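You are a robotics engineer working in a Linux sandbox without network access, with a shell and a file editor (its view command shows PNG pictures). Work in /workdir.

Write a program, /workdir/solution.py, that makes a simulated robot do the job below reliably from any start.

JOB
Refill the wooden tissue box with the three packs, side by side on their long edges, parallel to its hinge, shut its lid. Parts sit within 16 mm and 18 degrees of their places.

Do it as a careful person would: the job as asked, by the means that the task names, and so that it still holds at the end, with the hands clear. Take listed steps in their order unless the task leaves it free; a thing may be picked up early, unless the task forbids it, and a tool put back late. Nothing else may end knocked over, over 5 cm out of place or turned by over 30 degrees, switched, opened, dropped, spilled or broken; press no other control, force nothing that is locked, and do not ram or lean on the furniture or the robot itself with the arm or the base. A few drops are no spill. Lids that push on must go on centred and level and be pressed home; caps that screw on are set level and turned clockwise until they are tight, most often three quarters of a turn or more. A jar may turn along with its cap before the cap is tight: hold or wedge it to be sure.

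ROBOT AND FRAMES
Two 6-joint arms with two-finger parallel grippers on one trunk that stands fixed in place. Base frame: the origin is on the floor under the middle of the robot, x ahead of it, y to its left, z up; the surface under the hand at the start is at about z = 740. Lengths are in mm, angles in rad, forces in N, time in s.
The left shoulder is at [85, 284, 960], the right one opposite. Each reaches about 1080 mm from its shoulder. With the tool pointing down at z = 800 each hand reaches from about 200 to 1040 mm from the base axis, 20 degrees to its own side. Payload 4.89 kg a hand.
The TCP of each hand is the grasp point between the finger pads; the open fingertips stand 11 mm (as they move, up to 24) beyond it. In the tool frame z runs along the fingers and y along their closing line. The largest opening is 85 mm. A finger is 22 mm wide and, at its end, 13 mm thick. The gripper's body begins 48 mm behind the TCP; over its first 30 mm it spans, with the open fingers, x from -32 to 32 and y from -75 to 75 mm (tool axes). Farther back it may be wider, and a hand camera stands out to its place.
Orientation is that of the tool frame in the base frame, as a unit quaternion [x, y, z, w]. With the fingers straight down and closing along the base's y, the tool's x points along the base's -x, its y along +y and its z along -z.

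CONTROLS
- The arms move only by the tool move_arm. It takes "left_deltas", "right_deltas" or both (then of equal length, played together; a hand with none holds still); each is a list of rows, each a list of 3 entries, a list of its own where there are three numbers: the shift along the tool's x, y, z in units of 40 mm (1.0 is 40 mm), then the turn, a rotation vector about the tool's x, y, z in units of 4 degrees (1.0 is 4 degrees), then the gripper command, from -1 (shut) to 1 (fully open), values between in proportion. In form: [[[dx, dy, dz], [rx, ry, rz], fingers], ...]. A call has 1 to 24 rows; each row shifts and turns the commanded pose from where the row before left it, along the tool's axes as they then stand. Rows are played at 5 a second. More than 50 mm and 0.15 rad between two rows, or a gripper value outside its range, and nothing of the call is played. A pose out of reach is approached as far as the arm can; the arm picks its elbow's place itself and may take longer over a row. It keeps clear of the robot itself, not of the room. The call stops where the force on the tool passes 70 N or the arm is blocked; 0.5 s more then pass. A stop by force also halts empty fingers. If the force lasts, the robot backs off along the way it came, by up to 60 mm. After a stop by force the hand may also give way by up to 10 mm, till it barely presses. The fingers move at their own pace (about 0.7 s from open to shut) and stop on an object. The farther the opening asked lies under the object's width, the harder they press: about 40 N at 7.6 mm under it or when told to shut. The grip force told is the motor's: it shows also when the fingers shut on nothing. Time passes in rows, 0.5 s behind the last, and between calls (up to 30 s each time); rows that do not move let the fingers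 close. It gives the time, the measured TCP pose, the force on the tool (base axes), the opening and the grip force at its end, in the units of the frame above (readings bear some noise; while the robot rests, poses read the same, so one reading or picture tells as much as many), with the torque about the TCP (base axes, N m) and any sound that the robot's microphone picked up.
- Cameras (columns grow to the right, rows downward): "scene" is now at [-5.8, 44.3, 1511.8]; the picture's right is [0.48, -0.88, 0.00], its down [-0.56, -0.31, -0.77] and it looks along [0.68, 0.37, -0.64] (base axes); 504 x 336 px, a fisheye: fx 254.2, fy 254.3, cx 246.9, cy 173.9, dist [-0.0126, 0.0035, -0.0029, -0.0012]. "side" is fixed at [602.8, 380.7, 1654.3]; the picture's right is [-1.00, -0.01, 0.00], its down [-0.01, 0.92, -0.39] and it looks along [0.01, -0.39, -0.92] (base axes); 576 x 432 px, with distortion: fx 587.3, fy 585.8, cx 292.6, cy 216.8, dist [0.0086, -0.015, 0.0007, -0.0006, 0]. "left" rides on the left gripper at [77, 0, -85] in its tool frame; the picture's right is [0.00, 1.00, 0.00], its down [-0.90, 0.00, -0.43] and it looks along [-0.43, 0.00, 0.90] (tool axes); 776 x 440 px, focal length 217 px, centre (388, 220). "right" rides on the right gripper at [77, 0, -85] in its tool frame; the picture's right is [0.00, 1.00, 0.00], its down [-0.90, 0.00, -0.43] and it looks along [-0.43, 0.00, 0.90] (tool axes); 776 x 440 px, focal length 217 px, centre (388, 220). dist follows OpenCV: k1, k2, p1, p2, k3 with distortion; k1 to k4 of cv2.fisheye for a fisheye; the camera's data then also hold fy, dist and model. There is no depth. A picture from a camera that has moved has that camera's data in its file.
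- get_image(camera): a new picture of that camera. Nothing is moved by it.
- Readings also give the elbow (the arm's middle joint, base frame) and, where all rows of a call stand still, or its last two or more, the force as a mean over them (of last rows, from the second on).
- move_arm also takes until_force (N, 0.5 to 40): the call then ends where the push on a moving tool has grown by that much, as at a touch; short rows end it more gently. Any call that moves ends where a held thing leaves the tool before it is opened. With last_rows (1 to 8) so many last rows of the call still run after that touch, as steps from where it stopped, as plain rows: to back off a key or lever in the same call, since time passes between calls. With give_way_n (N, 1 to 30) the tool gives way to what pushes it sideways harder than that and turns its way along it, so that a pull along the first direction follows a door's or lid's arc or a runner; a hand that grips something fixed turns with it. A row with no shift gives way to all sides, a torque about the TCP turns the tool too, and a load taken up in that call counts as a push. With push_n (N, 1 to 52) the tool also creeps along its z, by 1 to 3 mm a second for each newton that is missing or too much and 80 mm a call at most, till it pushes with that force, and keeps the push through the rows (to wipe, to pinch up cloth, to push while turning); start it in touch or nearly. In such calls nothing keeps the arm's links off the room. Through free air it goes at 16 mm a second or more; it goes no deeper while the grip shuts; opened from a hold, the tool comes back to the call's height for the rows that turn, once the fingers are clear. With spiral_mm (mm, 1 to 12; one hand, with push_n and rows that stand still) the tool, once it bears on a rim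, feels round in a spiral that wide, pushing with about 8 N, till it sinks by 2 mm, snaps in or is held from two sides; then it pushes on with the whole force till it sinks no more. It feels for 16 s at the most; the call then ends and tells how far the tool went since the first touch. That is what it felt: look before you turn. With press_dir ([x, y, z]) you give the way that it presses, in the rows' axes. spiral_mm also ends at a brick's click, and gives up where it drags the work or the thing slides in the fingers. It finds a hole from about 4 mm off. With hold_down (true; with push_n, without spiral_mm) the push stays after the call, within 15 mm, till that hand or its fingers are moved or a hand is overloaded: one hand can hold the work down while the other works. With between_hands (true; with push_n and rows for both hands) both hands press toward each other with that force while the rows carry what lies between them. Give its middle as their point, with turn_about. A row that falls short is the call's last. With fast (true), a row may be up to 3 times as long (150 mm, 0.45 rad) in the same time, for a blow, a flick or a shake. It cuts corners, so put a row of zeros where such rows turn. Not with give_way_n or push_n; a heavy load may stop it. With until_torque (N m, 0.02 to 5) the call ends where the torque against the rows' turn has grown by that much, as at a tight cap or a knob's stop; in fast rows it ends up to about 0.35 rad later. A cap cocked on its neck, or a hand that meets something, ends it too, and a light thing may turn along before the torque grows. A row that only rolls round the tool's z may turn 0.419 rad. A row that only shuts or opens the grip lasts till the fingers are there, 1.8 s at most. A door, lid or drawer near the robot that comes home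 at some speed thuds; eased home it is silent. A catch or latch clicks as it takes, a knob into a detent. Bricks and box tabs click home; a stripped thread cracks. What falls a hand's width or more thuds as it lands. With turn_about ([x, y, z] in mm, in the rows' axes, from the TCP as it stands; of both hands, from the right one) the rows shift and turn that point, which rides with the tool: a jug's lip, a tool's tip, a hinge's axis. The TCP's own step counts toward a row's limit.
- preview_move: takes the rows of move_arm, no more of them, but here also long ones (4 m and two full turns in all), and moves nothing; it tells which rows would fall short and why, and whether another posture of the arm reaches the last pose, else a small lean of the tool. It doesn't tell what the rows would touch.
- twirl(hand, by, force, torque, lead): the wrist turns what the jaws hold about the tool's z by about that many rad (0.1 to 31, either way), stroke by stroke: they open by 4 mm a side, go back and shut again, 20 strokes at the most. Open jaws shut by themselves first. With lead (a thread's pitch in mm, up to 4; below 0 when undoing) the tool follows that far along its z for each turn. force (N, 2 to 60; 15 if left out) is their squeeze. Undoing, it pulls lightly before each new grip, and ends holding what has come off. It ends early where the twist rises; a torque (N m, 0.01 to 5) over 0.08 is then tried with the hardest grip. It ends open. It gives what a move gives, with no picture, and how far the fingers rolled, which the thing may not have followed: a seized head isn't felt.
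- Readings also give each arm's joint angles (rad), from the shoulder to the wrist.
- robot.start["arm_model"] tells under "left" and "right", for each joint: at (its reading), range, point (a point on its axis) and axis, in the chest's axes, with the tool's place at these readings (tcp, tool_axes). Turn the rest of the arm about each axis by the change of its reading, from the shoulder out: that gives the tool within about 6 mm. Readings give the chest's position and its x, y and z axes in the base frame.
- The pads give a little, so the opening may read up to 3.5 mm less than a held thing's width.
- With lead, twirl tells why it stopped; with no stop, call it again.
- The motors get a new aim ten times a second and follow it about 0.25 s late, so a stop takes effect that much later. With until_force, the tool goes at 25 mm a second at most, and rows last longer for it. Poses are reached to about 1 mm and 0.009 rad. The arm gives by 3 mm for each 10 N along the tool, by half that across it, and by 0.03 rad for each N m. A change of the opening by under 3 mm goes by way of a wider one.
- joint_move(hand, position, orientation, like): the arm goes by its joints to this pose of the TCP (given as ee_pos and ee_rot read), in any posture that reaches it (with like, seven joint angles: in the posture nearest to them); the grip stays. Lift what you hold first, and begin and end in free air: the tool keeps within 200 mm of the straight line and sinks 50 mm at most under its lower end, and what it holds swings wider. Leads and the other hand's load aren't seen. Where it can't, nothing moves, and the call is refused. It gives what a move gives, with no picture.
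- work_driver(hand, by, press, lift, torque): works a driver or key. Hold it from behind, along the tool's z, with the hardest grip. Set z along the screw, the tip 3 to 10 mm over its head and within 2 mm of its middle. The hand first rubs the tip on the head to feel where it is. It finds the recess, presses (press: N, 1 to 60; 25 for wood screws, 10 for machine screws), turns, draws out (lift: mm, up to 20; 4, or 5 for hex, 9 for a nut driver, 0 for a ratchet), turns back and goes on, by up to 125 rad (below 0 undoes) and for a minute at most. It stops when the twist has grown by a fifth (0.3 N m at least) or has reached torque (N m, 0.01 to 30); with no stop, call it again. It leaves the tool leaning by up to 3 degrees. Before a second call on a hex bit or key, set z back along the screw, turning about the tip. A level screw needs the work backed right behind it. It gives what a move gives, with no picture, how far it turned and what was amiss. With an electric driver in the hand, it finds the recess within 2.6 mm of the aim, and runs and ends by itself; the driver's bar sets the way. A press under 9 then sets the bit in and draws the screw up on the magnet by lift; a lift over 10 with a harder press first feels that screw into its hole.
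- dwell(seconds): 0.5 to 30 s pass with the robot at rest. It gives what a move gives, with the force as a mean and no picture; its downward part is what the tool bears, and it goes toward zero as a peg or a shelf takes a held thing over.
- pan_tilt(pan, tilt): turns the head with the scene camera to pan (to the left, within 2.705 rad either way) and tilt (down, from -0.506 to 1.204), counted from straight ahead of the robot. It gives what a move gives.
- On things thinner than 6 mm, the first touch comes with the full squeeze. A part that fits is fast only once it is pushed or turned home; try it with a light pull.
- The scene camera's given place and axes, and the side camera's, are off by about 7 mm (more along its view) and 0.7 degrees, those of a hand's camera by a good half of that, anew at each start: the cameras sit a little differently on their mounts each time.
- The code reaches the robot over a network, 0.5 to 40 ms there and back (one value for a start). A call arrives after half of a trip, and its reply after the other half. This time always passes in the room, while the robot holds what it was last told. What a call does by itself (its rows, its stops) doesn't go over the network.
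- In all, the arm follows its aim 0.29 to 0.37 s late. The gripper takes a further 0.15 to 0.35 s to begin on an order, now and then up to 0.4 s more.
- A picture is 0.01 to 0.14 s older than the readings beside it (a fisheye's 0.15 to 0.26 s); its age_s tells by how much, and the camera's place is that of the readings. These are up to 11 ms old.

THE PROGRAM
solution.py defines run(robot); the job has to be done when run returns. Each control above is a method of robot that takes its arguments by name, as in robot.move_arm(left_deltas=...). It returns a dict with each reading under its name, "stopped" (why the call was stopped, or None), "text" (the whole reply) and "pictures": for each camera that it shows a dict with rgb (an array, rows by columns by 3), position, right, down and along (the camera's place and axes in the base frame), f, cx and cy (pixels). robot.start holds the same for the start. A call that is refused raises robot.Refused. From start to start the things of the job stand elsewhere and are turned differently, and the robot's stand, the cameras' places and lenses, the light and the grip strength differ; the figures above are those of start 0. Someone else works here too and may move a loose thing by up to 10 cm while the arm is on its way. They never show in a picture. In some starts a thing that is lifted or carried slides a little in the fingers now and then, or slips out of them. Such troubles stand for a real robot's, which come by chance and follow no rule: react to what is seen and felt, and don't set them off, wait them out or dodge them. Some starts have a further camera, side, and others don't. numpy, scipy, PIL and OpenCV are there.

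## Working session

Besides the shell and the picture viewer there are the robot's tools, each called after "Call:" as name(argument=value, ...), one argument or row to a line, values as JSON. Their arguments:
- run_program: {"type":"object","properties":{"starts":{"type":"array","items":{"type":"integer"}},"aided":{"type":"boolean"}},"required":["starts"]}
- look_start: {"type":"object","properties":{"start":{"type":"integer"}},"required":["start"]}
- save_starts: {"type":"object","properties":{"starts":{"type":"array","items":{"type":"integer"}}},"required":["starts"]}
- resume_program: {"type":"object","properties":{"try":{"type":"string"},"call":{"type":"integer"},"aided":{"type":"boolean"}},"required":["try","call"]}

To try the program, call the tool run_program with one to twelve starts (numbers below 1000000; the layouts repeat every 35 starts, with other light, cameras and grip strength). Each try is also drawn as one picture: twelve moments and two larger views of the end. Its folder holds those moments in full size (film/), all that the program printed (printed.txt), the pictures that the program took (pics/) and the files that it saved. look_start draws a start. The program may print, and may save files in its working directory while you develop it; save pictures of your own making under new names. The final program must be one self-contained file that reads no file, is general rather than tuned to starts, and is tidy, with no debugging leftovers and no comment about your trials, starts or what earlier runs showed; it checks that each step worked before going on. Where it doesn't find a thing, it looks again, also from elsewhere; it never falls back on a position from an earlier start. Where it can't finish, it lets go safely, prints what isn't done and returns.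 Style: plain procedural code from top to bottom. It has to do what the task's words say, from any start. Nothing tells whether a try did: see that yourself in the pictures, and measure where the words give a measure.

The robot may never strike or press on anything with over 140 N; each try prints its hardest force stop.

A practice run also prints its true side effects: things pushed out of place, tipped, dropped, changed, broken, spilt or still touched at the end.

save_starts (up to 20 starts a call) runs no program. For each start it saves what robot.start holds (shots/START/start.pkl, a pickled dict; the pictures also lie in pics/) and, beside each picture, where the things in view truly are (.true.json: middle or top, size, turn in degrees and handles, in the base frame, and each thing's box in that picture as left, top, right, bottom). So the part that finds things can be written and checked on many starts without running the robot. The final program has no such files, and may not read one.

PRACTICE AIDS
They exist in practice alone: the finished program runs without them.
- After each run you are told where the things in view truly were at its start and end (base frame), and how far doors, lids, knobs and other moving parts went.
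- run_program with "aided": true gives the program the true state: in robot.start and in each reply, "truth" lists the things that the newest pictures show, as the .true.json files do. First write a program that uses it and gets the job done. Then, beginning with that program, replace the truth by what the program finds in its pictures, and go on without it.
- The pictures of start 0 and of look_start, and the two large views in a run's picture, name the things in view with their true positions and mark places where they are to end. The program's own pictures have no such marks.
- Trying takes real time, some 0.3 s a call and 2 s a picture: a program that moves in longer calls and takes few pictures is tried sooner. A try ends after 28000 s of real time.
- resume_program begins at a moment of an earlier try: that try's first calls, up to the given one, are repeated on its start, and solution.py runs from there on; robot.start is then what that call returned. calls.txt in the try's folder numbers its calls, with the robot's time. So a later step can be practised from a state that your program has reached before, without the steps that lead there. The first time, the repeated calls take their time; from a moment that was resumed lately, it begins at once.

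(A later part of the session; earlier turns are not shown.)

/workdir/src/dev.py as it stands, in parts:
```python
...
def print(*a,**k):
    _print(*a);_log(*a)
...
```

Call:
run_program(
  starts=[151,152,153,154,155,156,157,158,159,160,161,162],
)

```text
start 151: the program ran to its end; ended at 297 s after 103 calls; force stops 0; side effects: none; picture: runs/044_start151/film.png
truly, at the start (base frame, mm): wooden tissue box middle [771.0, -226.0, 786.0], turned -38.0 degrees; tissue pack middle [601.0, 77.0, 776.0], turned -67.0 degrees; tissue pack middle [769.0, 76.0, 780.0], turned -78.0 degrees; tissue pack middle [834.0, 91.0, 780.0], turned -78.0 degrees; tissue box lid middle [768.0, -229.0, 829.0], turned to -0.0 degrees (shut 0.0, open 104.0); red checked tea towel middle [740.0, 438.0, 759.0]; yellow dish cloth middle [796.0, -514.0, 762.0]; bamboo linen crate middle [800.0, -540.0, 765.0], turned -90.0 degrees; blue stock tray middle [769.0, 76.0, 748.0], turned -78.0 degrees
truly, at the end (base frame, mm): wooden tissue box middle [777.0, -217.0, 786.0], turned -36.0 degrees; tissue pack middle [801.0, -184.0, 781.0], turned 143.0 degrees; tissue pack middle [779.0, -213.0, 781.0], turned 143.0 degrees; tissue pack middle [756.0, -244.0, 781.0], turned 144.0 degrees; red checked tea towel middle [740.0, 438.0, 759.0]; yellow dish cloth middle [796.0, -514.0, 762.0]; bamboo linen crate middle [800.0, -540.0, 765.0], turned -90.0 degrees; tissue box lid middle [775.0, -220.0, 829.0], turned to -0.0 degrees (shut 0.0, open 104.0)
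truly, parts that move: tissue box lid turns from 0 (shut) to 104 (open) degrees: -0 at the start, -0 to 104 on the way, -0 at the end
Done: the three packs are in the box and its lid is shut.

start 152: the program ran to its end; ended at 264 s after 98 calls; force stops 0; side effects: none; picture: runs/044_start152/film.png
truly, at the start (base frame, mm): wooden tissue box middle [803.0, -144.0, 786.0], turned 144.0 degrees; tissue pack middle [641.0, -95.0, 776.0], turned -52.0 degrees; tissue pack middle [729.0, 95.0, 780.0], turned -101.0 degrees; tissue pack middle [793.0, 82.0, 780.0], turned -101.0 degrees; red checked tea towel middle [740.0, 438.0, 759.0]; blue stock tray middle [729.0, 95.0, 748.0], turned -101.0 degrees; tissue box lid middle [806.0, -141.0, 829.0], turned to -0.0 degrees (shut 0.0, open 104.0); pale divider middle [953.0, 310.0, 774.0], turned -90.0 degrees
truly, at the end (base frame, mm): wooden tissue box middle [799.0, -152.0, 786.0], turned 145.0 degrees; tissue pack middle [774.0, -185.0, 781.0], turned -35.0 degrees; tissue pack middle [795.0, -156.0, 781.0], turned 146.0 degrees; tissue pack middle [817.0, -123.0, 781.0], turned 145.0 degrees; red checked tea towel middle [740.0, 438.0, 759.0]; yellow dish cloth middle [796.0, -514.0, 762.0]; bamboo linen crate middle [800.0, -540.0, 765.0], turned -90.0 degrees
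truly, parts that move: tissue box lid turns from 0 (shut) to 104 (open) degrees: -0 at the start, -0 to 104 on the way, -0 at the end
Done: the three packs are in the box and its lid is shut.

start 153: the program ran to its end; ended at 268 s after 102 calls; force stops 0; side effects: none; picture: runs/044_start153/film.png
truly, at the start (base frame, mm): wooden tissue box middle [729.0, -227.0, 786.0], turned -56.0 degrees; tissue pack middle [639.0, 35.0, 776.0], turned 9.0 degrees; tissue pack middle [840.0, -75.0, 776.0], turned -159.0 degrees; tissue pack middle [950.0, 24.0, 776.0], turned 75.0 degrees; tissue box lid middle [725.0, -229.0, 829.0], turned to -0.0 degrees (shut 0.0, open 104.0); yellow dish cloth middle [796.0, -464.0, 762.0]; bamboo linen crate middle [800.0, -490.0, 765.0], turned -90.0 degrees; blue stock tray middle [689.0, 161.0, 748.0], turned -88.0 degrees
truly, at the end (base frame, mm): wooden tissue box middle [739.0, -220.0, 786.0], turned -57.0 degrees; tissue pack middle [772.0, -198.0, 781.0], turned -57.0 degrees; tissue pack middle [744.0, -218.0, 781.0], turned 124.0 degrees; tissue pack middle [704.0, -236.0, 781.0], turned -57.0 degrees; red checked tea towel middle [740.0, 488.0, 759.0]; yellow dish cloth middle [796.0, -464.0, 762.0]; bamboo linen crate middle [800.0, -490.0, 765.0], turned -90.0 degrees; tissue box lid middle [735.0, -222.0, 829.0], turned to -0.0 degrees (shut 0.0, open 104.0)
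truly, parts that move: tissue box lid turns from 0 (shut) to 104 (open) degrees: -0 at the start, -0 to 104 on the way, -0 at the end
Done: the three packs are in the box and its lid is shut.

start 154: the program ran to its end; ended at 271 s after 101 calls; force stops 0; side effects: none; picture: runs/044_start154/film.png
truly, at the start (base frame, mm): wooden tissue box middle [742.0, -240.0, 786.0], turned 121.0 degrees; tissue pack middle [678.0, 43.0, 776.0], turned -88.0 degrees; tissue pack middle [814.0, 103.0, 780.0], turned -85.0 degrees; tissue pack middle [842.0, -58.0, 776.0], turned -16.0 degrees; tissue box lid middle [746.0, -238.0, 829.0], turned to -0.0 degrees (shut 0.0, open 104.0); yellow dish cloth middle [846.0, -514.0, 762.0]; bamboo linen crate middle [850.0, -540.0, 765.0], turned -90.0 degrees
truly, at the end (base frame, mm): wooden tissue box middle [734.0, -246.0, 786.0], turned 122.0 degrees; tissue pack middle [731.0, -247.0, 781.0], turned 121.0 degrees; tissue pack middle [764.0, -227.0, 781.0], turned 122.0 degrees; tissue pack middle [698.0, -268.0, 781.0], turned -58.0 degrees; red checked tea towel middle [790.0, 438.0, 759.0]; tissue box lid middle [738.0, -244.0, 829.0], turned to -0.0 degrees (shut 0.0, open 104.0); yellow dish cloth middle [846.0, -514.0, 762.0]; bamboo linen crate middle [850.0, -540.0, 765.0], turned -90.0 degrees
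truly, parts that move: tissue box lid turns from 0 (shut) to 104 (open) degrees: -0 at the start, -0 to 104 on the way, -0 at the end
Done: the three packs are in the box and its lid is shut.

start 155: the program ran to its end; ended at 286 s after 104 calls; force stops 0; side effects: none; picture: runs/044_start155/film.png
truly, at the start (base frame, mm): wooden tissue box middle [718.0, -164.0, 786.0], turned -126.0 degrees; tissue pack middle [680.0, 23.0, 776.0], turned -52.0 degrees; tissue pack middle [748.0, 173.0, 780.0], turned 63.0 degrees; tissue pack middle [832.0, 117.0, 780.0], turned -119.0 degrees; tissue box lid middle [715.0, -161.0, 829.0], turned to -0.0 degrees (shut 0.0, open 104.0); red checked tea towel middle [790.0, 488.0, 759.0]; blue stock tray middle [775.0, 149.0, 748.0], turned -119.0 degrees
truly, at the end (base frame, mm): wooden tissue box middle [732.0, -172.0, 786.0], turned -125.0 degrees; tissue pack middle [735.0, -174.0, 781.0], turned 54.0 degrees; tissue pack middle [763.0, -197.0, 781.0], turned 55.0 degrees; tissue pack middle [703.0, -152.0, 781.0], turned -126.0 degrees; red checked tea towel middle [790.0, 488.0, 759.0]; yellow dish cloth middle [846.0, -464.0, 762.0]; bamboo linen crate middle [850.0, -490.0, 765.0], turned -90.0 degrees
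truly, parts that move: tissue box lid turns from 0 (shut) to 104 (open) degrees: -0 at the start, -0 to 104 on the way, -0 at the end
Done: the three packs are in the box and its lid is shut.

start 156: the program ran to its end; ended at 256 s after 100 calls; force stops 0; side effects: none; picture: runs/044_start156/film.png
truly, at the start (base frame, mm): wooden tissue box middle [720.0, -235.0, 786.0], turned -141.0 degrees; tissue pack middle [669.0, 26.0, 780.0], turned -88.0 degrees; tissue pack middle [731.0, -97.0, 776.0], turned 19.0 degrees; tissue pack middle [811.0, 39.0, 780.0], turned 88.0 degrees; tissue box lid middle [717.0, -231.0, 829.0], turned to -0.0 degrees (shut 0.0, open 104.0); blue stock tray middle [735.0, 29.0, 748.0], turned -88.0 degrees; red checked tea towel middle [740.0, 388.0, 759.0]
truly, at the end (base frame, mm): wooden tissue box middle [747.0, -297.0, 786.0], turned -141.0 degrees; tissue pack middle [724.0, -271.0, 781.0], turned -142.0 degrees; tissue pack middle [772.0, -328.0, 781.0], turned 38.0 degrees; tissue pack middle [750.0, -300.0, 781.0], turned 39.0 degrees; red checked tea towel middle [740.0, 388.0, 759.0]; tissue box lid middle [744.0, -293.0, 829.0], turned to -0.0 degrees (shut 0.0, open 104.0); yellow dish cloth middle [796.0, -564.0, 762.0]; bamboo linen crate middle [800.0, -590.0, 765.0], turned -90.0 degrees
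truly, parts that move: tissue box lid turns from 0 (shut) to 104 (open) degrees: -0 at the start, -0 to 104 on the way, -0 at the end
Done: the three packs are in the box and its lid is shut.

start 157: the program ran to its end; ended at 343 s after 118 calls; force stops 0; side effects: none; picture: runs/044_start157/film.png
truly, at the start (base frame, mm): wooden tissue box middle [873.0, -204.0, 786.0], turned -80.0 degrees; tissue pack middle [747.0, 45.0, 776.0], turned 106.0 degrees; tissue pack middle [876.0, 70.0, 780.0], turned -107.0 degrees; tissue pack middle [967.0, 57.0, 780.0], turned -92.0 degrees; tissue box lid middle [869.0, -204.0, 829.0], turned to -0.0 degrees (shut 0.0, open 104.0); red checked tea towel middle [890.0, 388.0, 759.0]
truly, at the end (base frame, mm): wooden tissue box middle [885.0, -201.0, 786.0], turned -79.0 degrees; tissue pack middle [924.0, -193.0, 781.0], turned -78.0 degrees; tissue pack middle [887.0, -200.0, 781.0], turned 102.0 degrees; tissue pack middle [850.0, -209.0, 781.0], turned -79.0 degrees
truly, parts that move: tissue box lid turns from 0 (shut) to 104 (open) degrees: -0 at the start, -0 to 104 on the way, -0 at the end
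Done: the three packs are in the box and its lid is shut.

start 158: the program ran to its end; ended at 330 s after 104 calls; force stops 0; side effects: none; picture: runs/044_start158/film.png
truly, at the start (base frame, mm): wooden tissue box middle [773.0, -47.0, 786.0], turned -32.0 degrees; tissue pack middle [714.0, 259.0, 776.0], turned -15.0 degrees; tissue pack middle [829.0, 158.0, 780.0], turned 84.0 degrees; tissue pack middle [881.0, 197.0, 776.0], turned -93.0 degrees; tissue box lid middle [770.0, -51.0, 829.0], turned to -0.0 degrees (shut 0.0, open 104.0); red checked tea towel middle [740.0, 538.0, 759.0]; blue stock tray middle [757.0, 160.0, 748.0], turned -94.0 degrees
truly, at the end (base frame, mm): wooden tissue box middle [780.0, -31.0, 786.0], turned -32.0 degrees; tissue pack middle [800.0, 2.0, 781.0], turned -32.0 degrees; tissue pack middle [787.0, -31.0, 781.0], turned 148.0 degrees; tissue pack middle [762.0, -59.0, 781.0], turned -31.0 degrees; red checked tea towel middle [740.0, 538.0, 759.0]; yellow dish cloth middle [796.0, -414.0, 762.0]; bamboo linen crate middle [800.0, -440.0, 765.0], turned -90.0 degrees
truly, parts that move: tissue box lid turns from 0 (shut) to 104 (open) degrees: -0 at the start, -0 to 104 on the way, -0 at the end
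Done: the three packs are in the box and its lid is shut.

start 159: the program ran to its end; ended at 265 s after 98 calls; force stops 0; side effects: none; picture: runs/044_start159/film.png
truly, at the start (base frame, mm): wooden tissue box middle [736.0, -196.0, 786.0], turned -16.0 degrees; tissue pack middle [660.0, 133.0, 776.0], turned 74.0 degrees; tissue pack middle [808.0, 101.0, 780.0], turned 12.0 degrees; tissue pack middle [795.0, -6.0, 776.0], turned 148.0 degrees; tissue box lid middle [734.0, -200.0, 829.0], turned to -0.0 degrees (shut 0.0, open 104.0); red checked tea towel middle [790.0, 488.0, 759.0]; blue stock tray middle [815.0, 127.0, 748.0], turned -90.0 degrees; pale divider middle [1003.0, 360.0, 774.0], turned -90.0 degrees
truly, at the end (base frame, mm): wooden tissue box middle [737.0, -183.0, 786.0], turned -16.0 degrees; tissue pack middle [748.0, -144.0, 781.0], turned -16.0 degrees; tissue pack middle [726.0, -217.0, 781.0], turned -15.0 degrees; tissue pack middle [739.0, -178.0, 781.0], turned 165.0 degrees; red checked tea towel middle [790.0, 488.0, 759.0]; yellow dish cloth middle [846.0, -464.0, 762.0]; bamboo linen crate middle [850.0, -490.0, 765.0], turned -90.0 degrees; tissue box lid middle [735.0, -187.0, 829.0], turned to -0.0 degrees (shut 0.0, open 104.0)
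truly, parts that move: tissue box lid turns from 0 (shut) to 104 (open) degrees: -0 at the start, -0 to 104 on the way, -0 at the end
Done: the three packs are in the box and its lid is shut.

start 160: the program ran to its end; ended at 326 s after 109 calls; force stops 0; side effects: none; picture: runs/044_start160/film.png
truly, at the start (base frame, mm): wooden tissue box middle [852.0, -108.0, 786.0], turned -20.0 degrees; tissue pack middle [810.0, 212.0, 780.0], turned -62.0 degrees; tissue pack middle [869.0, 243.0, 780.0], turned -62.0 degrees; tissue pack middle [927.0, 274.0, 780.0], turned -62.0 degrees; tissue box lid middle [850.0, -112.0, 829.0], turned to -0.0 degrees (shut 0.0, open 104.0); red checked tea towel middle [840.0, 588.0, 759.0]; blue stock tray middle [869.0, 243.0, 748.0], turned -62.0 degrees; yellow dish cloth middle [896.0, -364.0, 762.0]
truly, at the end (base frame, mm): wooden tissue box middle [854.0, -99.0, 786.0], turned -19.0 degrees; tissue pack middle [870.0, -62.0, 781.0], turned 161.0 degrees; tissue pack middle [844.0, -133.0, 781.0], turned 161.0 degrees; tissue pack middle [853.0, -96.0, 781.0], turned -18.0 degrees; red checked tea towel middle [840.0, 588.0, 759.0]
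truly, parts that move: tissue box lid turns from 0 (shut) to 104 (open) degrees: -0 at the start, -0 to 104 on the way, -0 at the end
Done: the three packs are in the box and its lid is shut.

start 161: the program ran to its end; ended at 317 s after 102 calls; force stops 0; side effects: none; picture: runs/044_start161/film.png
truly, at the start (base frame, mm): wooden tissue box middle [745.0, -76.0, 786.0], turned 1.0 degrees; tissue pack middle [674.0, 161.0, 776.0], turned 52.0 degrees; tissue pack middle [818.0, 120.0, 780.0], turned -79.0 degrees; tissue pack middle [883.0, 132.0, 780.0], turned -79.0 degrees; tissue box lid middle [745.0, -80.0, 829.0], turned to -0.0 degrees (shut 0.0, open 104.0); red checked tea towel middle [790.0, 488.0, 759.0]
truly, at the end (base frame, mm): wooden tissue box middle [742.0, -65.0, 786.0], turned 2.0 degrees; tissue pack middle [741.0, -24.0, 781.0], turned 2.0 degrees; tissue pack middle [741.0, -64.0, 781.0], turned 1.0 degrees; tissue pack middle [743.0, -100.0, 781.0], turned 4.0 degrees; red checked tea towel middle [790.0, 488.0, 759.0]; yellow dish cloth middle [846.0, -464.0, 762.0]; bamboo linen crate middle [850.0, -490.0, 765.0], turned -90.0 degrees
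truly, parts that move: tissue box lid turns from 0 (shut) to 104 (open) degrees: -0 at the start, -0 to 104 on the way, -0 at the end
Done: the three packs are in the box and its lid is shut.

start 162: the program ran to its end; ended at 308 s after 107 calls; force stops 0; side effects: none; picture: runs/044_start162/film.png
truly, at the start (base frame, mm): wooden tissue box middle [816.0, 31.0, 786.0], turned -36.0 degrees; tissue pack middle [789.0, 250.0, 780.0], turned -98.0 degrees; tissue pack middle [914.0, 329.0, 776.0], turned 162.0 degrees; tissue pack middle [920.0, 231.0, 780.0], turned -98.0 degrees; tissue box lid middle [813.0, 28.0, 829.0], turned to -0.0 degrees (shut 0.0, open 104.0); red checked tea towel middle [840.0, 588.0, 759.0]; blue stock tray middle [854.0, 240.0, 748.0], turned -98.0 degrees
truly, at the end (base frame, mm): wooden tissue box middle [822.0, 40.0, 786.0], turned -36.0 degrees; tissue pack middle [799.0, 10.0, 781.0], turned 144.0 degrees; tissue pack middle [823.0, 43.0, 781.0], turned 145.0 degrees; tissue pack middle [845.0, 72.0, 781.0], turned 144.0 degrees; red checked tea towel middle [840.0, 588.0, 759.0]
truly, parts that move: tissue box lid turns from 0 (shut) to 104 (open) degrees: -0 at the start, -0 to 104 on the way, -0 at the end
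Done: the three packs are in the box and its lid is shut.
```

```bash
cd /workdir; cmp solution.py final_044.py
```

```text
(no output)
```

Call:
run_program(
  starts=[163,164,165,166,167,168,169,170,171,172,173,174],
)

```text
start 163: the program ran to its end; ended at 396 s after 154 calls; force stops 0; side effects: none; picture: runs/045_start163/film.png
truly, at the start (base frame, mm): wooden tissue box middle [845.0, -111.0, 786.0], turned 101.0 degrees; tissue pack middle [664.0, 80.0, 776.0], turned -45.0 degrees; tissue pack middle [826.0, 218.0, 780.0], turned -101.0 degrees; tissue pack middle [865.0, 48.0, 776.0], turned -124.0 degrees; tissue box lid middle [849.0, -111.0, 829.0], turned to -0.0 degrees (shut 0.0, open 104.0); blue stock tray middle [826.0, 218.0, 748.0], turned -101.0 degrees
truly, at the end (base frame, mm): wooden tissue box middle [763.0, -151.0, 786.0], turned 101.0 degrees; tissue pack middle [723.0, -161.0, 781.0], turned -78.0 degrees; tissue pack middle [799.0, -144.0, 781.0], turned -79.0 degrees; tissue pack middle [758.0, -151.0, 781.0], turned 100.0 degrees; red checked tea towel middle [790.0, 538.0, 759.0]; yellow dish cloth middle [846.0, -414.0, 762.0]; bamboo linen crate middle [850.0, -440.0, 765.0], turned -90.0 degrees
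truly, parts that move: tissue box lid turns from 0 (shut) to 104 (open) degrees: -0 at the start, -0 to 104 on the way, -0 at the end
Done: the three packs are in the box and its lid is shut.

start 164: the program ran to its end; ended at 309 s after 105 calls; force stops 0; side effects: none; picture: runs/045_start164/film.png
truly, at the start (base frame, mm): wooden tissue box middle [868.0, -148.0, 786.0], turned -10.0 degrees; tissue pack middle [823.0, 191.0, 780.0], turned 83.0 degrees; tissue pack middle [802.0, 25.0, 776.0], turned 108.0 degrees; tissue pack middle [931.0, 187.0, 780.0], turned -90.0 degrees; tissue box lid middle [867.0, -152.0, 829.0], turned to -0.0 degrees (shut 0.0, open 104.0)
truly, at the end (base frame, mm): wooden tissue box middle [870.0, -136.0, 786.0], turned -9.0 degrees; tissue pack middle [869.0, -131.0, 781.0], turned -9.0 degrees; tissue pack middle [876.0, -96.0, 781.0], turned 171.0 degrees; tissue pack middle [860.0, -175.0, 781.0], turned -10.0 degrees; red checked tea towel middle [840.0, 538.0, 759.0]
truly, parts that move: tissue box lid turns from 0 (shut) to 104 (open) degrees: -0 at the start, -0 to 104 on the way, -0 at the end
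Done: the three packs are in the box and its lid is shut.

start 165: the program ran to its end; ended at 265 s after 98 calls; force stops 0; side effects: none; picture: runs/045_start165/film.png
truly, at the start (base frame, mm): wooden tissue box middle [820.0, -170.0, 786.0], turned 56.0 degrees; tissue pack middle [722.0, 13.0, 776.0], turned -147.0 degrees; tissue pack middle [777.0, 207.0, 780.0], turned -114.0 degrees; tissue pack middle [855.0, 5.0, 776.0], turned 2.0 degrees; tissue box lid middle [823.0, -173.0, 829.0], turned to -0.0 degrees (shut 0.0, open 104.0); blue stock tray middle [777.0, 207.0, 748.0], turned -114.0 degrees; red checked tea towel middle [790.0, 538.0, 759.0]
truly, at the end (base frame, mm): wooden tissue box middle [810.0, -165.0, 786.0], turned 56.0 degrees; tissue pack middle [775.0, -144.0, 781.0], turned -124.0 degrees; tissue pack middle [838.0, -184.0, 781.0], turned -124.0 degrees; tissue pack middle [807.0, -163.0, 781.0], turned 56.0 degrees; red checked tea towel middle [790.0, 538.0, 759.0]; yellow dish cloth middle [846.0, -414.0, 762.0]; bamboo linen crate middle [850.0, -440.0, 765.0], turned -90.0 degrees
truly, parts that move: tissue box lid turns from 0 (shut) to 104 (open) degrees: -0 at the start, -0 to 104 on the way, -0 at the end
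Done: the three packs are in the box and its lid is shut.

start 166: the program ran to its end; ended at 373 s after 115 calls; force stops 0; side effects: none; picture: runs/045_start166/film.png
truly, at the start (base frame, mm): wooden tissue box middle [833.0, -208.0, 786.0], turned 16.0 degrees; tissue pack middle [719.0, -6.0, 776.0], turned -64.0 degrees; tissue pack middle [875.0, 104.0, 780.0], turned -104.0 degrees; tissue pack middle [939.0, 88.0, 780.0], turned -104.0 degrees; tissue box lid middle [834.0, -212.0, 829.0], turned to -0.0 degrees (shut 0.0, open 104.0)
truly, at the end (base frame, mm): wooden tissue box middle [829.0, -199.0, 786.0], turned 17.0 degrees; tissue pack middle [817.0, -160.0, 781.0], turned 17.0 degrees; tissue pack middle [828.0, -196.0, 781.0], turned -164.0 degrees; tissue pack middle [839.0, -232.0, 781.0], turned -163.0 degrees; red checked tea towel middle [840.0, 438.0, 759.0]
truly, parts that move: tissue box lid turns from 0 (shut) to 104 (open) degrees: -0 at the start, -0 to 104 on the way, -0 at the end
Done: the three packs are in the box and its lid is shut.

start 167: the program ran to its end; ended at 290 s after 105 calls; force stops 0; side effects: none; picture: runs/045_start167/film.png
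truly, at the start (base frame, mm): wooden tissue box middle [728.0, -278.0, 786.0], turned -73.0 degrees; tissue pack middle [641.0, -33.0, 776.0], turned 106.0 degrees; tissue pack middle [737.0, 48.0, 780.0], turned -98.0 degrees; tissue pack middle [947.0, -124.0, 776.0], turned -120.0 degrees; tissue box lid middle [724.0, -279.0, 829.0], turned to -0.0 degrees (shut 0.0, open 104.0); blue stock tray middle [778.0, 47.0, 748.0], turned -98.0 degrees; red checked tea towel middle [740.0, 388.0, 759.0]; pale divider middle [953.0, 260.0, 774.0], turned -90.0 degrees; yellow dish cloth middle [796.0, -564.0, 762.0]; dark end board middle [985.0, 260.0, 782.0], turned -90.0 degrees; bamboo linen crate middle [800.0, -590.0, 765.0], turned -90.0 degrees
truly, at the end (base frame, mm): wooden tissue box middle [734.0, -273.0, 786.0], turned -72.0 degrees; tissue pack middle [736.0, -271.0, 781.0], turned -71.0 degrees; tissue pack middle [772.0, -260.0, 781.0], turned 108.0 degrees; tissue pack middle [697.0, -284.0, 781.0], turned 108.0 degrees; red checked tea towel middle [740.0, 388.0, 759.0]; tissue box lid middle [730.0, -274.0, 829.0], turned to -0.0 degrees (shut 0.0, open 104.0); yellow dish cloth middle [796.0, -564.0, 762.0]; bamboo linen crate middle [800.0, -590.0, 765.0], turned -90.0 degrees
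truly, parts that move: tissue box lid turns from 0 (shut) to 104 (open) degrees: -0 at the start, -0 to 104 on the way, -0 at the end
Done: the three packs are in the box and its lid is shut.

start 168: the program ran to its end; ended at 459 s after 157 calls; force stops 0; side effects: none; picture: runs/045_start168/film.png
truly, at the start (base frame, mm): wooden tissue box middle [895.0, -153.0, 786.0], turned 106.0 degrees; tissue pack middle [780.0, 180.0, 776.0], turned -88.0 degrees; tissue pack middle [942.0, 206.0, 780.0], turned -100.0 degrees; tissue pack middle [873.0, 24.0, 776.0], turned 47.0 degrees
truly, at the end (base frame, mm): wooden tissue box middle [893.0, -156.0, 786.0], turned 108.0 degrees; tissue pack middle [885.0, -157.0, 781.0], turned 108.0 degrees; tissue pack middle [926.0, -144.0, 781.0], turned -72.0 degrees; tissue pack middle [854.0, -170.0, 781.0], turned -72.0 degrees
truly, parts that move: tissue box lid turns from 0 (shut) to 104 (open) degrees: -0 at the start, -0 to 104 on the way, -0 at the end
Done: the three packs are in the box and its lid is shut.

start 169: the program ran to its end; ended at 303 s after 104 calls; force stops 0; side effects: none; picture: runs/045_start169/film.png
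truly, at the start (base frame, mm): wooden tissue box middle [726.0, -114.0, 786.0], turned -39.0 degrees; tissue pack middle [673.0, 93.0, 780.0], turned -74.0 degrees; tissue pack middle [750.0, 101.0, 780.0], turned 141.0 degrees; tissue pack middle [923.0, 89.0, 776.0], turned -107.0 degrees; tissue box lid middle [723.0, -117.0, 829.0], turned to -0.0 degrees (shut 0.0, open 104.0); red checked tea towel middle [740.0, 438.0, 759.0]; blue stock tray middle [736.0, 111.0, 748.0], turned -74.0 degrees; yellow dish cloth middle [796.0, -514.0, 762.0]
truly, at the end (base frame, mm): wooden tissue box middle [730.0, -106.0, 786.0], turned -38.0 degrees; tissue pack middle [734.0, -101.0, 781.0], turned 142.0 degrees; tissue pack middle [755.0, -73.0, 781.0], turned 141.0 degrees; tissue pack middle [708.0, -131.0, 781.0], turned 141.0 degrees; red checked tea towel middle [740.0, 438.0, 759.0]; yellow dish cloth middle [796.0, -514.0, 762.0]; bamboo linen crate middle [800.0, -540.0, 765.0], turned -90.0 degrees
truly, parts that move: tissue box lid turns from 0 (shut) to 104 (open) degrees: -0 at the start, -0 to 104 on the way, -0 at the end
Done: the three packs are in the box and its lid is shut.

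start 170: the program ran to its end; ended at 383 s after 132 calls; force stops 0; side effects: none; picture: runs/045_start170/film.png
truly, at the start (base frame, mm): wooden tissue box middle [791.0, -190.0, 786.0], turned -161.0 degrees; tissue pack middle [764.0, 139.0, 780.0], turned -84.0 degrees; tissue pack middle [827.0, -38.0, 776.0], turned 4.0 degrees; tissue pack middle [983.0, -29.0, 776.0], turned 103.0 degrees; tissue box lid middle [790.0, -186.0, 829.0], turned to -0.0 degrees (shut 0.0, open 104.0); blue stock tray middle [830.0, 146.0, 748.0], turned -84.0 degrees; yellow dish cloth middle [846.0, -464.0, 762.0]; bamboo linen crate middle [850.0, -490.0, 765.0], turned -90.0 degrees; red checked tea towel middle [790.0, 488.0, 759.0]
truly, at the end (base frame, mm): wooden tissue box middle [797.0, -199.0, 786.0], turned -161.0 degrees; tissue pack middle [796.0, -202.0, 781.0], turned -160.0 degrees; tissue pack middle [809.0, -237.0, 781.0], turned 20.0 degrees; tissue pack middle [785.0, -166.0, 781.0], turned 19.0 degrees; red checked tea towel middle [790.0, 488.0, 759.0]; yellow dish cloth middle [846.0, -464.0, 762.0]; bamboo linen crate middle [850.0, -490.0, 765.0], turned -90.0 degrees
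truly, parts that move: tissue box lid turns from 0 (shut) to 104 (open) degrees: -0 at the start, -0 to 104 on the way, -0 at the end
Done: the three packs are in the box and its lid is shut.

start 171: the program ran to its end; ended at 357 s after 124 calls; force stops 0; side effects: none; picture: runs/045_start171/film.png
truly, at the start (base frame, mm): wooden tissue box middle [768.0, -96.0, 786.0], turned -178.0 degrees; tissue pack middle [694.0, 41.0, 776.0], turned -160.0 degrees; tissue pack middle [787.0, 165.0, 780.0], turned 78.0 degrees; tissue pack middle [940.0, 31.0, 776.0], turned 127.0 degrees; tissue box lid middle [768.0, -92.0, 829.0], turned to -0.0 degrees (shut 0.0, open 104.0); yellow dish cloth middle [796.0, -414.0, 762.0]; bamboo linen crate middle [800.0, -440.0, 765.0], turned -90.0 degrees; blue stock tray middle [736.0, 185.0, 748.0], turned -103.0 degrees; red checked tea towel middle [740.0, 538.0, 759.0]
truly, at the end (base frame, mm): wooden tissue box middle [771.0, -109.0, 786.0], turned -177.0 degrees; tissue pack middle [773.0, -151.0, 781.0], turned -177.0 degrees; tissue pack middle [770.0, -112.0, 781.0], turned 3.0 degrees; tissue pack middle [770.0, -74.0, 781.0], turned -178.0 degrees; red checked tea towel middle [740.0, 538.0, 759.0]; yellow dish cloth middle [796.0, -414.0, 762.0]; bamboo linen crate middle [800.0, -440.0, 765.0], turned -90.0 degrees
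truly, parts that move: tissue box lid turns from 0 (shut) to 104 (open) degrees: -0 at the start, -0 to 104 on the way, -0 at the end
Done: the three packs are in the box and its lid is shut.

start 172: the program ran to its end; ended at 280 s after 101 calls; force stops 0; side effects: none; picture: runs/045_start172/film.png
truly, at the start (base frame, mm): wooden tissue box middle [799.0, -254.0, 786.0], turned 35.0 degrees; tissue pack middle [743.0, -113.0, 776.0], turned -165.0 degrees; tissue pack middle [765.0, 50.0, 780.0], turned 134.0 degrees; tissue pack middle [965.0, -124.0, 776.0], turned 92.0 degrees; tissue box lid middle [801.0, -258.0, 829.0], turned to -0.0 degrees (shut 0.0, open 104.0); blue stock tray middle [726.0, 65.0, 748.0], turned -91.0 degrees; yellow dish cloth middle [796.0, -564.0, 762.0]; red checked tea towel middle [740.0, 388.0, 759.0]; bamboo linen crate middle [800.0, -590.0, 765.0], turned -90.0 degrees
truly, at the end (base frame, mm): wooden tissue box middle [824.0, -324.0, 786.0], turned 34.0 degrees; tissue pack middle [799.0, -290.0, 781.0], turned -146.0 degrees; tissue pack middle [821.0, -323.0, 781.0], turned -145.0 degrees; tissue pack middle [842.0, -353.0, 781.0], turned 35.0 degrees; red checked tea towel middle [740.0, 388.0, 759.0]; yellow dish cloth middle [796.0, -564.0, 762.0]; bamboo linen crate middle [800.0, -590.0, 765.0], turned -90.0 degrees; tissue box lid middle [826.0, -328.0, 829.0], turned to -0.0 degrees (shut 0.0, open 104.0)
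truly, parts that move: tissue box lid turns from 0 (shut) to 104 (open) degrees: -0 at the start, -0 to 104 on the way, -0 at the end
Done: the three packs are in the box and its lid is shut.

start 173: the program ran to its end; ended at 287 s after 101 calls; force stops 0; side effects: none; picture: runs/045_start173/film.png
truly, at the start (base frame, mm): wooden tissue box middle [841.0, -139.0, 786.0], turned -153.0 degrees; tissue pack middle [732.0, -4.0, 776.0], turned 15.0 degrees; tissue pack middle [812.0, 165.0, 780.0], turned -95.0 degrees; tissue pack middle [878.0, 160.0, 780.0], turned -95.0 degrees; tissue box lid middle [839.0, -135.0, 829.0], turned to -0.0 degrees (shut 0.0, open 104.0); red checked tea towel middle [790.0, 488.0, 759.0]; blue stock tray middle [812.0, 165.0, 748.0], turned -95.0 degrees; yellow dish cloth middle [846.0, -464.0, 762.0]
truly, at the end (base frame, mm): wooden tissue box middle [848.0, -148.0, 786.0], turned -152.0 degrees; tissue pack middle [867.0, -184.0, 781.0], turned 27.0 degrees; tissue pack middle [849.0, -153.0, 781.0], turned -153.0 degrees; tissue pack middle [829.0, -120.0, 781.0], turned -152.0 degrees; red checked tea towel middle [790.0, 488.0, 759.0]; yellow dish cloth middle [846.0, -464.0, 762.0]; bamboo linen crate middle [850.0, -490.0, 765.0], turned -90.0 degrees
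truly, parts that move: tissue box lid turns from 0 (shut) to 104 (open) degrees: -0 at the start, -0 to 104 on the way, -0 at the end
Done: the three packs are in the box and its lid is shut.

start 174: the program ran to its end; ended at 312 s after 115 calls; force stops 0; side effects: none; picture: runs/045_start174/film.png
truly, at the start (base frame, mm): wooden tissue box middle [788.0, -216.0, 786.0], turned -157.0 degrees; tissue pack middle [739.0, -70.0, 776.0], turned 160.0 degrees; tissue pack middle [786.0, 64.0, 780.0], turned -93.0 degrees; tissue pack middle [974.0, 1.0, 776.0], turned -51.0 degrees; tissue box lid middle [787.0, -212.0, 829.0], turned to -0.0 degrees (shut 0.0, open 104.0); red checked tea towel middle [790.0, 438.0, 759.0]; blue stock tray middle [786.0, 64.0, 748.0], turned -93.0 degrees; pale divider middle [1003.0, 310.0, 774.0], turned -90.0 degrees; yellow dish cloth middle [846.0, -514.0, 762.0]; dark end board middle [1035.0, 310.0, 782.0], turned -90.0 degrees; bamboo linen crate middle [850.0, -540.0, 765.0], turned -90.0 degrees; board stand middle [1035.0, 310.0, 752.0], turned -90.0 degrees; dark end board middle [1067.0, 310.0, 782.0], turned -90.0 degrees
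truly, at the end (base frame, mm): wooden tissue box middle [790.0, -221.0, 786.0], turned -156.0 degrees; tissue pack middle [805.0, -258.0, 781.0], turned -156.0 degrees; tissue pack middle [791.0, -225.0, 781.0], turned -156.0 degrees; tissue pack middle [776.0, -189.0, 781.0], turned 22.0 degrees; red checked tea towel middle [790.0, 438.0, 759.0]; yellow dish cloth middle [846.0, -514.0, 762.0]; bamboo linen crate middle [850.0, -540.0, 765.0], turned -90.0 degrees
truly, parts that move: tissue box lid turns from 0 (shut) to 104 (open) degrees: -0 at the start, -0 to 104 on the way, -0 at the end
Done: the three packs are in the box and its lid is shut.
```

```bash
cd /workdir; cmp solution.py final_044.py
```

```text
(no output)
```

Call:
run_program(
  starts=[175,176,177,178,179,180,181,182,183,184,185],
)

```text
start 175: the program ran to its end; ended at 340 s after 105 calls; force stops 0; side effects: none; picture: runs/046_start175/film.png
truly, at the start (base frame, mm): wooden tissue box middle [707.0, -25.0, 786.0], turned -32.0 degrees; tissue pack middle [607.0, 205.0, 776.0], turned 100.0 degrees; tissue pack middle [768.0, 177.0, 780.0], turned -85.0 degrees; tissue pack middle [834.0, 184.0, 780.0], turned -85.0 degrees; tissue box lid middle [704.0, -29.0, 829.0], turned to -0.0 degrees (shut 0.0, open 104.0); blue stock tray middle [768.0, 177.0, 748.0], turned -85.0 degrees
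truly, at the end (base frame, mm): wooden tissue box middle [777.0, 18.0, 786.0], turned -32.0 degrees; tissue pack middle [799.0, 53.0, 781.0], turned -32.0 degrees; tissue pack middle [778.0, 23.0, 781.0], turned -32.0 degrees; tissue pack middle [760.0, -9.0, 781.0], turned -32.0 degrees; red checked tea towel middle [740.0, 538.0, 759.0]; yellow dish cloth middle [796.0, -414.0, 762.0]; bamboo linen crate middle [800.0, -440.0, 765.0], turned -90.0 degrees
truly, parts that move: tissue box lid turns from 0 (shut) to 104 (open) degrees: -0 at the start, -0 to 104 on the way, -0 at the end
Done: the three packs are in the box and its lid is shut.

start 176: the program ran to its end; ended at 58 s after 24 calls; force stops 0; side effects: none; picture: runs/046_start176/film.png
truly, at the start (base frame, mm): wooden tissue box middle [792.0, -107.0, 786.0], turned -116.0 degrees; tissue pack middle [715.0, 109.0, 780.0], turned -87.0 degrees; tissue pack middle [781.0, 112.0, 780.0], turned -87.0 degrees; tissue pack middle [865.0, 103.0, 780.0], turned 94.0 degrees; tissue box lid middle [788.0, -105.0, 829.0], turned to -0.0 degrees (shut 0.0, open 104.0); blue stock tray middle [781.0, 112.0, 748.0], turned -88.0 degrees; red checked tea towel middle [790.0, 438.0, 759.0]
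truly, at the end (base frame, mm): wooden tissue box middle [792.0, -107.0, 786.0], turned -116.0 degrees; tissue pack middle [715.0, 109.0, 780.0], turned -87.0 degrees; tissue pack middle [781.0, 112.0, 780.0], turned -87.0 degrees; tissue pack middle [865.0, 103.0, 780.0], turned 94.0 degrees; red checked tea towel middle [790.0, 438.0, 759.0]; yellow dish cloth middle [846.0, -514.0, 762.0]; bamboo linen crate middle [850.0, -540.0, 765.0], turned -90.0 degrees
truly, parts that move: tissue box lid turns from 0 (shut) to 104 (open) degrees: -0 at the start, -0 to -0 on the way, -0 at the end
  return _methods._mean(a, axis=axis, dtype=dtype,
  ret = um.true_divide(
  ret = ret.dtype.type(ret / rcount)
Not done: the tissue box was not found, so it is not refilled.

start 177: the program ran to its end; ended at 291 s after 100 calls; force stops 0; side effects: none; picture: runs/046_start177/film.png
truly, at the start (base frame, mm): wooden tissue box middle [745.0, -174.0, 786.0], turned -175.0 degrees; tissue pack middle [678.0, 51.0, 780.0], turned -81.0 degrees; tissue pack middle [743.0, 61.0, 780.0], turned -81.0 degrees; tissue pack middle [934.0, 29.0, 776.0], turned -56.0 degrees; tissue box lid middle [745.0, -170.0, 829.0], turned to -0.0 degrees (shut 0.0, open 104.0); red checked tea towel middle [740.0, 388.0, 759.0]; blue stock tray middle [743.0, 61.0, 748.0], turned -81.0 degrees
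truly, at the end (base frame, mm): wooden tissue box middle [747.0, -183.0, 786.0], turned -175.0 degrees; tissue pack middle [751.0, -224.0, 781.0], turned -175.0 degrees; tissue pack middle [746.0, -188.0, 781.0], turned -174.0 degrees; tissue pack middle [744.0, -148.0, 781.0], turned 5.0 degrees; red checked tea towel middle [740.0, 388.0, 759.0]; yellow dish cloth middle [796.0, -564.0, 762.0]; bamboo linen crate middle [800.0, -590.0, 765.0], turned -90.0 degrees
truly, parts that move: tissue box lid turns from 0 (shut) to 104 (open) degrees: -0 at the start, -0 to 104 on the way, -0 at the end
Done: the three packs are in the box and its lid is shut.

start 178: the program ran to its end; ended at 468 s after 170 calls; force stops 0; side effects: none; picture: runs/046_start178/film.png
truly, at the start (base frame, mm): wooden tissue box middle [882.0, -151.0, 786.0], turned 76.0 degrees; tissue pack middle [828.0, -16.0, 776.0], turned 151.0 degrees; tissue pack middle [905.0, 120.0, 780.0], turned -90.0 degrees; tissue pack middle [942.0, 250.0, 776.0], turned 0.0 degrees; blue stock tray middle [905.0, 120.0, 748.0], turned -90.0 degrees; red checked tea towel middle [890.0, 488.0, 759.0]
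truly, at the end (base frame, mm): wooden tissue box middle [879.0, -153.0, 786.0], turned 72.0 degrees; tissue pack middle [839.0, -145.0, 781.0], turned -108.0 degrees; tissue pack middle [911.0, -164.0, 781.0], turned -108.0 degrees; tissue pack middle [871.0, -152.0, 781.0], turned -108.0 degrees
truly, parts that move: tissue box lid turns from 0 (shut) to 104 (open) degrees: -0 at the start, -0 to 104 on the way, -0 at the end
Done: the three packs are in the box and its lid is shut.

start 179: the program ran to its end; ended at 277 s after 103 calls; force stops 0; side effects: none; picture: runs/046_start179/film.png
truly, at the start (base frame, mm): wooden tissue box middle [736.0, -198.0, 786.0], turned -75.0 degrees; tissue pack middle [666.0, 145.0, 780.0], turned -82.0 degrees; tissue pack middle [754.0, 185.0, 780.0], turned -16.0 degrees; tissue pack middle [724.0, 27.0, 776.0], turned -5.0 degrees; tissue box lid middle [732.0, -199.0, 829.0], turned to -0.0 degrees (shut 0.0, open 104.0); blue stock tray middle [731.0, 154.0, 748.0], turned -82.0 degrees; red checked tea towel middle [740.0, 488.0, 759.0]; pale divider middle [953.0, 360.0, 774.0], turned -90.0 degrees; dark end board middle [985.0, 360.0, 782.0], turned -90.0 degrees
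truly, at the end (base frame, mm): wooden tissue box middle [747.0, -194.0, 786.0], turned -74.0 degrees; tissue pack middle [747.0, -194.0, 781.0], turned 106.0 degrees; tissue pack middle [710.0, -202.0, 781.0], turned -74.0 degrees; tissue pack middle [784.0, -180.0, 781.0], turned -74.0 degrees; red checked tea towel middle [740.0, 488.0, 759.0]; yellow dish cloth middle [796.0, -464.0, 762.0]; bamboo linen crate middle [800.0, -490.0, 765.0], turned -90.0 degrees; tissue box lid middle [743.0, -195.0, 829.0], turned to -0.0 degrees (shut 0.0, open 104.0)
truly, parts that move: tissue box lid turns from 0 (shut) to 104 (open) degrees: -0 at the start, -0 to 104 on the way, -0 at the end
Done: the three packs are in the box and its lid is shut.

start 180: the program ran to its end; ended at 289 s after 109 calls; force stops 0; side effects: none; picture: runs/046_start180/film.png
truly, at the start (base frame, mm): wooden tissue box middle [799.0, -207.0, 786.0], turned -56.0 degrees; tissue pack middle [720.0, 40.0, 776.0], turned -8.0 degrees; tissue pack middle [802.0, 159.0, 780.0], turned -69.0 degrees; tissue pack middle [923.0, -41.0, 776.0], turned -179.0 degrees; tissue box lid middle [795.0, -209.0, 829.0], turned to -0.0 degrees (shut 0.0, open 104.0); blue stock tray middle [802.0, 159.0, 748.0], turned -69.0 degrees
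truly, at the end (base frame, mm): wooden tissue box middle [801.0, -205.0, 786.0], turned -55.0 degrees; tissue pack middle [834.0, -182.0, 781.0], turned -55.0 degrees; tissue pack middle [768.0, -227.0, 781.0], turned 125.0 degrees; tissue pack middle [804.0, -203.0, 781.0], turned 126.0 degrees; red checked tea towel middle [790.0, 488.0, 759.0]; yellow dish cloth middle [846.0, -464.0, 762.0]; bamboo linen crate middle [850.0, -490.0, 765.0], turned -90.0 degrees
truly, parts that move: tissue box lid turns from 0 (shut) to 104 (open) degrees: -0 at the start, -0 to 104 on the way, -0 at the end
Done: the three packs are in the box and its lid is shut.

start 181: the program ran to its end; ended at 288 s after 102 calls; force stops 0; side effects: none; picture: runs/046_start181/film.png
truly, at the start (base frame, mm): wooden tissue box middle [752.0, -156.0, 786.0], turned -19.0 degrees; tissue pack middle [671.0, 56.0, 780.0], turned -84.0 degrees; tissue pack middle [761.0, 79.0, 780.0], turned 170.0 degrees; tissue pack middle [926.0, -46.0, 776.0], turned 47.0 degrees; tissue box lid middle [750.0, -160.0, 829.0], turned to -0.0 degrees (shut 0.0, open 104.0); red checked tea towel middle [740.0, 388.0, 759.0]; blue stock tray middle [737.0, 63.0, 748.0], turned -84.0 degrees
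truly, at the end (base frame, mm): wooden tissue box middle [659.0, -114.0, 786.0], turned -13.0 degrees; tissue pack middle [658.0, -113.0, 781.0], turned -13.0 degrees; tissue pack middle [667.0, -75.0, 781.0], turned 167.0 degrees; tissue pack middle [652.0, -148.0, 781.0], turned -13.0 degrees; red checked tea towel middle [740.0, 388.0, 759.0]; yellow dish cloth middle [796.0, -564.0, 762.0]; bamboo linen crate middle [800.0, -590.0, 765.0], turned -90.0 degrees
truly, parts that move: tissue box lid turns from 0 (shut) to 104 (open) degrees: -0 at the start, -0 to 104 on the way, -0 at the end
Done: the three packs are in the box and its lid is shut.

start 182: the program ran to its end; ended at 285 s after 101 calls; force stops 0; side effects: none; picture: runs/046_start182/film.png
truly, at the start (base frame, mm): wooden tissue box middle [794.0, -200.0, 786.0], turned 143.0 degrees; tissue pack middle [727.0, 153.0, 780.0], turned -96.0 degrees; tissue pack middle [759.0, -32.0, 776.0], turned 169.0 degrees; tissue pack middle [942.0, 81.0, 776.0], turned -83.0 degrees; tissue box lid middle [797.0, -197.0, 829.0], turned to -0.0 degrees (shut 0.0, open 104.0); blue stock tray middle [792.0, 147.0, 748.0], turned -96.0 degrees
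truly, at the end (base frame, mm): wooden tissue box middle [789.0, -210.0, 786.0], turned 143.0 degrees; tissue pack middle [784.0, -212.0, 781.0], turned 144.0 degrees; tissue pack middle [764.0, -243.0, 781.0], turned 143.0 degrees; tissue pack middle [808.0, -182.0, 781.0], turned -37.0 degrees; red checked tea towel middle [790.0, 488.0, 759.0]; yellow dish cloth middle [846.0, -464.0, 762.0]; bamboo linen crate middle [850.0, -490.0, 765.0], turned -90.0 degrees
truly, parts that move: tissue box lid turns from 0 (shut) to 104 (open) degrees: -0 at the start, -0 to 104 on the way, -0 at the end
Done: the three packs are in the box and its lid is shut.

start 183: the program ran to its end; ended at 424 s after 145 calls; force stops 0; side effects: none; picture: runs/046_start183/film.png
truly, at the start (base frame, mm): wooden tissue box middle [827.0, -131.0, 786.0], turned 100.0 degrees; tissue pack middle [681.0, 40.0, 776.0], turned 85.0 degrees; tissue pack middle [745.0, 183.0, 780.0], turned -89.0 degrees; tissue pack middle [811.0, 184.0, 780.0], turned -89.0 degrees; tissue box lid middle [831.0, -131.0, 829.0], turned to -0.0 degrees (shut 0.0, open 104.0); blue stock tray middle [745.0, 183.0, 748.0], turned -89.0 degrees; yellow dish cloth middle [846.0, -414.0, 762.0]; bamboo linen crate middle [850.0, -440.0, 765.0], turned -90.0 degrees; red checked tea towel middle [790.0, 538.0, 759.0]
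truly, at the end (base frame, mm): wooden tissue box middle [814.0, -135.0, 786.0], turned 100.0 degrees; tissue pack middle [847.0, -130.0, 781.0], turned 100.0 degrees; tissue pack middle [772.0, -139.0, 781.0], turned -80.0 degrees; tissue pack middle [808.0, -137.0, 781.0], turned -81.0 degrees; red checked tea towel middle [790.0, 538.0, 759.0]; yellow dish cloth middle [846.0, -414.0, 762.0]; bamboo linen crate middle [850.0, -440.0, 765.0], turned -90.0 degrees
truly, parts that move: tissue box lid turns from 0 (shut) to 104 (open) degrees: -0 at the start, -0 to 104 on the way, -0 at the end
Done: the three packs are in the box and its lid is shut.

start 184: the program ran to its end; ended at 341 s after 121 calls; force stops 0; side effects: none; picture: runs/046_start184/film.png
truly, at the start (base frame, mm): wooden tissue box middle [797.0, -124.0, 786.0], turned 135.0 degrees; tissue pack middle [715.0, 207.0, 780.0], turned -81.0 degrees; tissue pack middle [780.0, 218.0, 780.0], turned -81.0 degrees; tissue pack middle [922.0, 61.0, 776.0], turned 48.0 degrees; tissue box lid middle [800.0, -121.0, 829.0], turned to -0.0 degrees (shut 0.0, open 104.0); yellow dish cloth middle [796.0, -414.0, 762.0]
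truly, at the end (base frame, mm): wooden tissue box middle [788.0, -136.0, 786.0], turned 137.0 degrees; tissue pack middle [760.0, -166.0, 781.0], turned 138.0 degrees; tissue pack middle [783.0, -137.0, 781.0], turned -42.0 degrees; tissue pack middle [810.0, -110.0, 781.0], turned -43.0 degrees; red checked tea towel middle [740.0, 538.0, 759.0]; yellow dish cloth middle [796.0, -414.0, 762.0]; bamboo linen crate middle [800.0, -440.0, 765.0], turned -90.0 degrees
truly, parts that move: tissue box lid turns from 0 (shut) to 104 (open) degrees: -0 at the start, -0 to 104 on the way, -0 at the end
Done: the three packs are in the box and its lid is shut.

start 185: the program ran to its end; ended at 534 s after 160 calls; force stops 0; side effects: none; picture: runs/046_start185/film.png
truly, at the start (base frame, mm): wooden tissue box middle [709.0, -169.0, 786.0], turned -23.0 degrees; tissue pack middle [675.0, 131.0, 780.0], turned -104.0 degrees; tissue pack middle [772.0, -52.0, 776.0], turned 176.0 degrees; tissue pack middle [953.0, 2.0, 776.0], turned 87.0 degrees; tissue box lid middle [707.0, -173.0, 829.0], turned to -0.0 degrees (shut 0.0, open 104.0); blue stock tray middle [740.0, 115.0, 748.0], turned -104.0 degrees; yellow dish cloth middle [796.0, -514.0, 762.0]; bamboo linen crate middle [800.0, -540.0, 765.0], turned -90.0 degrees
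truly, at the end (base frame, mm): wooden tissue box middle [713.0, -153.0, 786.0], turned -23.0 degrees; tissue pack middle [730.0, -117.0, 781.0], turned 156.0 degrees; tissue pack middle [717.0, -154.0, 781.0], turned 155.0 degrees; tissue pack middle [698.0, -186.0, 781.0], turned -24.0 degrees; red checked tea towel middle [740.0, 438.0, 759.0]; yellow dish cloth middle [796.0, -514.0, 762.0]; bamboo linen crate middle [800.0, -540.0, 765.0], turned -90.0 degrees
truly, parts that move: tissue box lid turns from 0 (shut) to 104 (open) degrees: -0 at the start, -0 to 104 on the way, -0 at the end
Done: the three packs are in the box and its lid is shut.
```

```bash
cd /workdir; ls runs/046_start176/pics | grep png | tr '\n' ' '; python3 - <<'E'
import cv2,glob,numpy as np
ims=[]
for f in sorted(glob.glob('/workdir/runs/046_start176/pics/*.png')):
    if 'scene' in f or 'side' in f: continue
    im=cv2.imread(f);rgb=im[...,::-1].astype(np.float32);logs=np.log(cv2.GaussianBlur(rgb,(0,0),1.)+10);light=logs.mean(2)
    br=(light>np.median(light));plain=(np.ptp(logs,axis=2)<0.3)&br&(rgb.max(2)<250)
    print(f.split('/')[-1],plain.sum(),np.median(rgb[br],0),round(float(np.median(np.ptp(logs,axis=2)[br])),2))
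    if f.split('/')[-1][:3] in('006','007'): ims.append(im)
cv2.imwrite('/workdir/pics/a.png',np.hstack(ims))
E
```

```text
000_left.png 000_right.png 000_scene.png 000_side.png 001_left.png 002_right.png 006_left.png 007_right.png 011_left.png 012_right.png 016_left.png 017_right.png 021_left.png 022_right.png 026_left.png 027_right.png 000_left.png 142588 [163. 150. 132.] 0.18
000_right.png 0 [201. 120.  83.] 0.81
001_left.png 141747 [180. 165. 146.] 0.18
002_right.png 0 [215. 129.  90.] 0.8
006_left.png 153147 [182. 167. 151.] 0.17
007_right.png 0 [255. 164. 114.] 0.73
011_left.png 157117 [182. 168. 151.] 0.16
012_right.png 0 [244. 145. 100.] 0.8
016_left.png 154271 [170. 156. 140.] 0.17
017_right.png 0 [230. 136.  94.] 0.83
021_left.png 152364 [174. 159. 144.] 0.17
022_right.png 0 [231. 136.  96.] 0.8
026_left.png 159056 [178. 164. 149.] 0.15
027_right.png 0 [254. 160. 112.] 0.76
```

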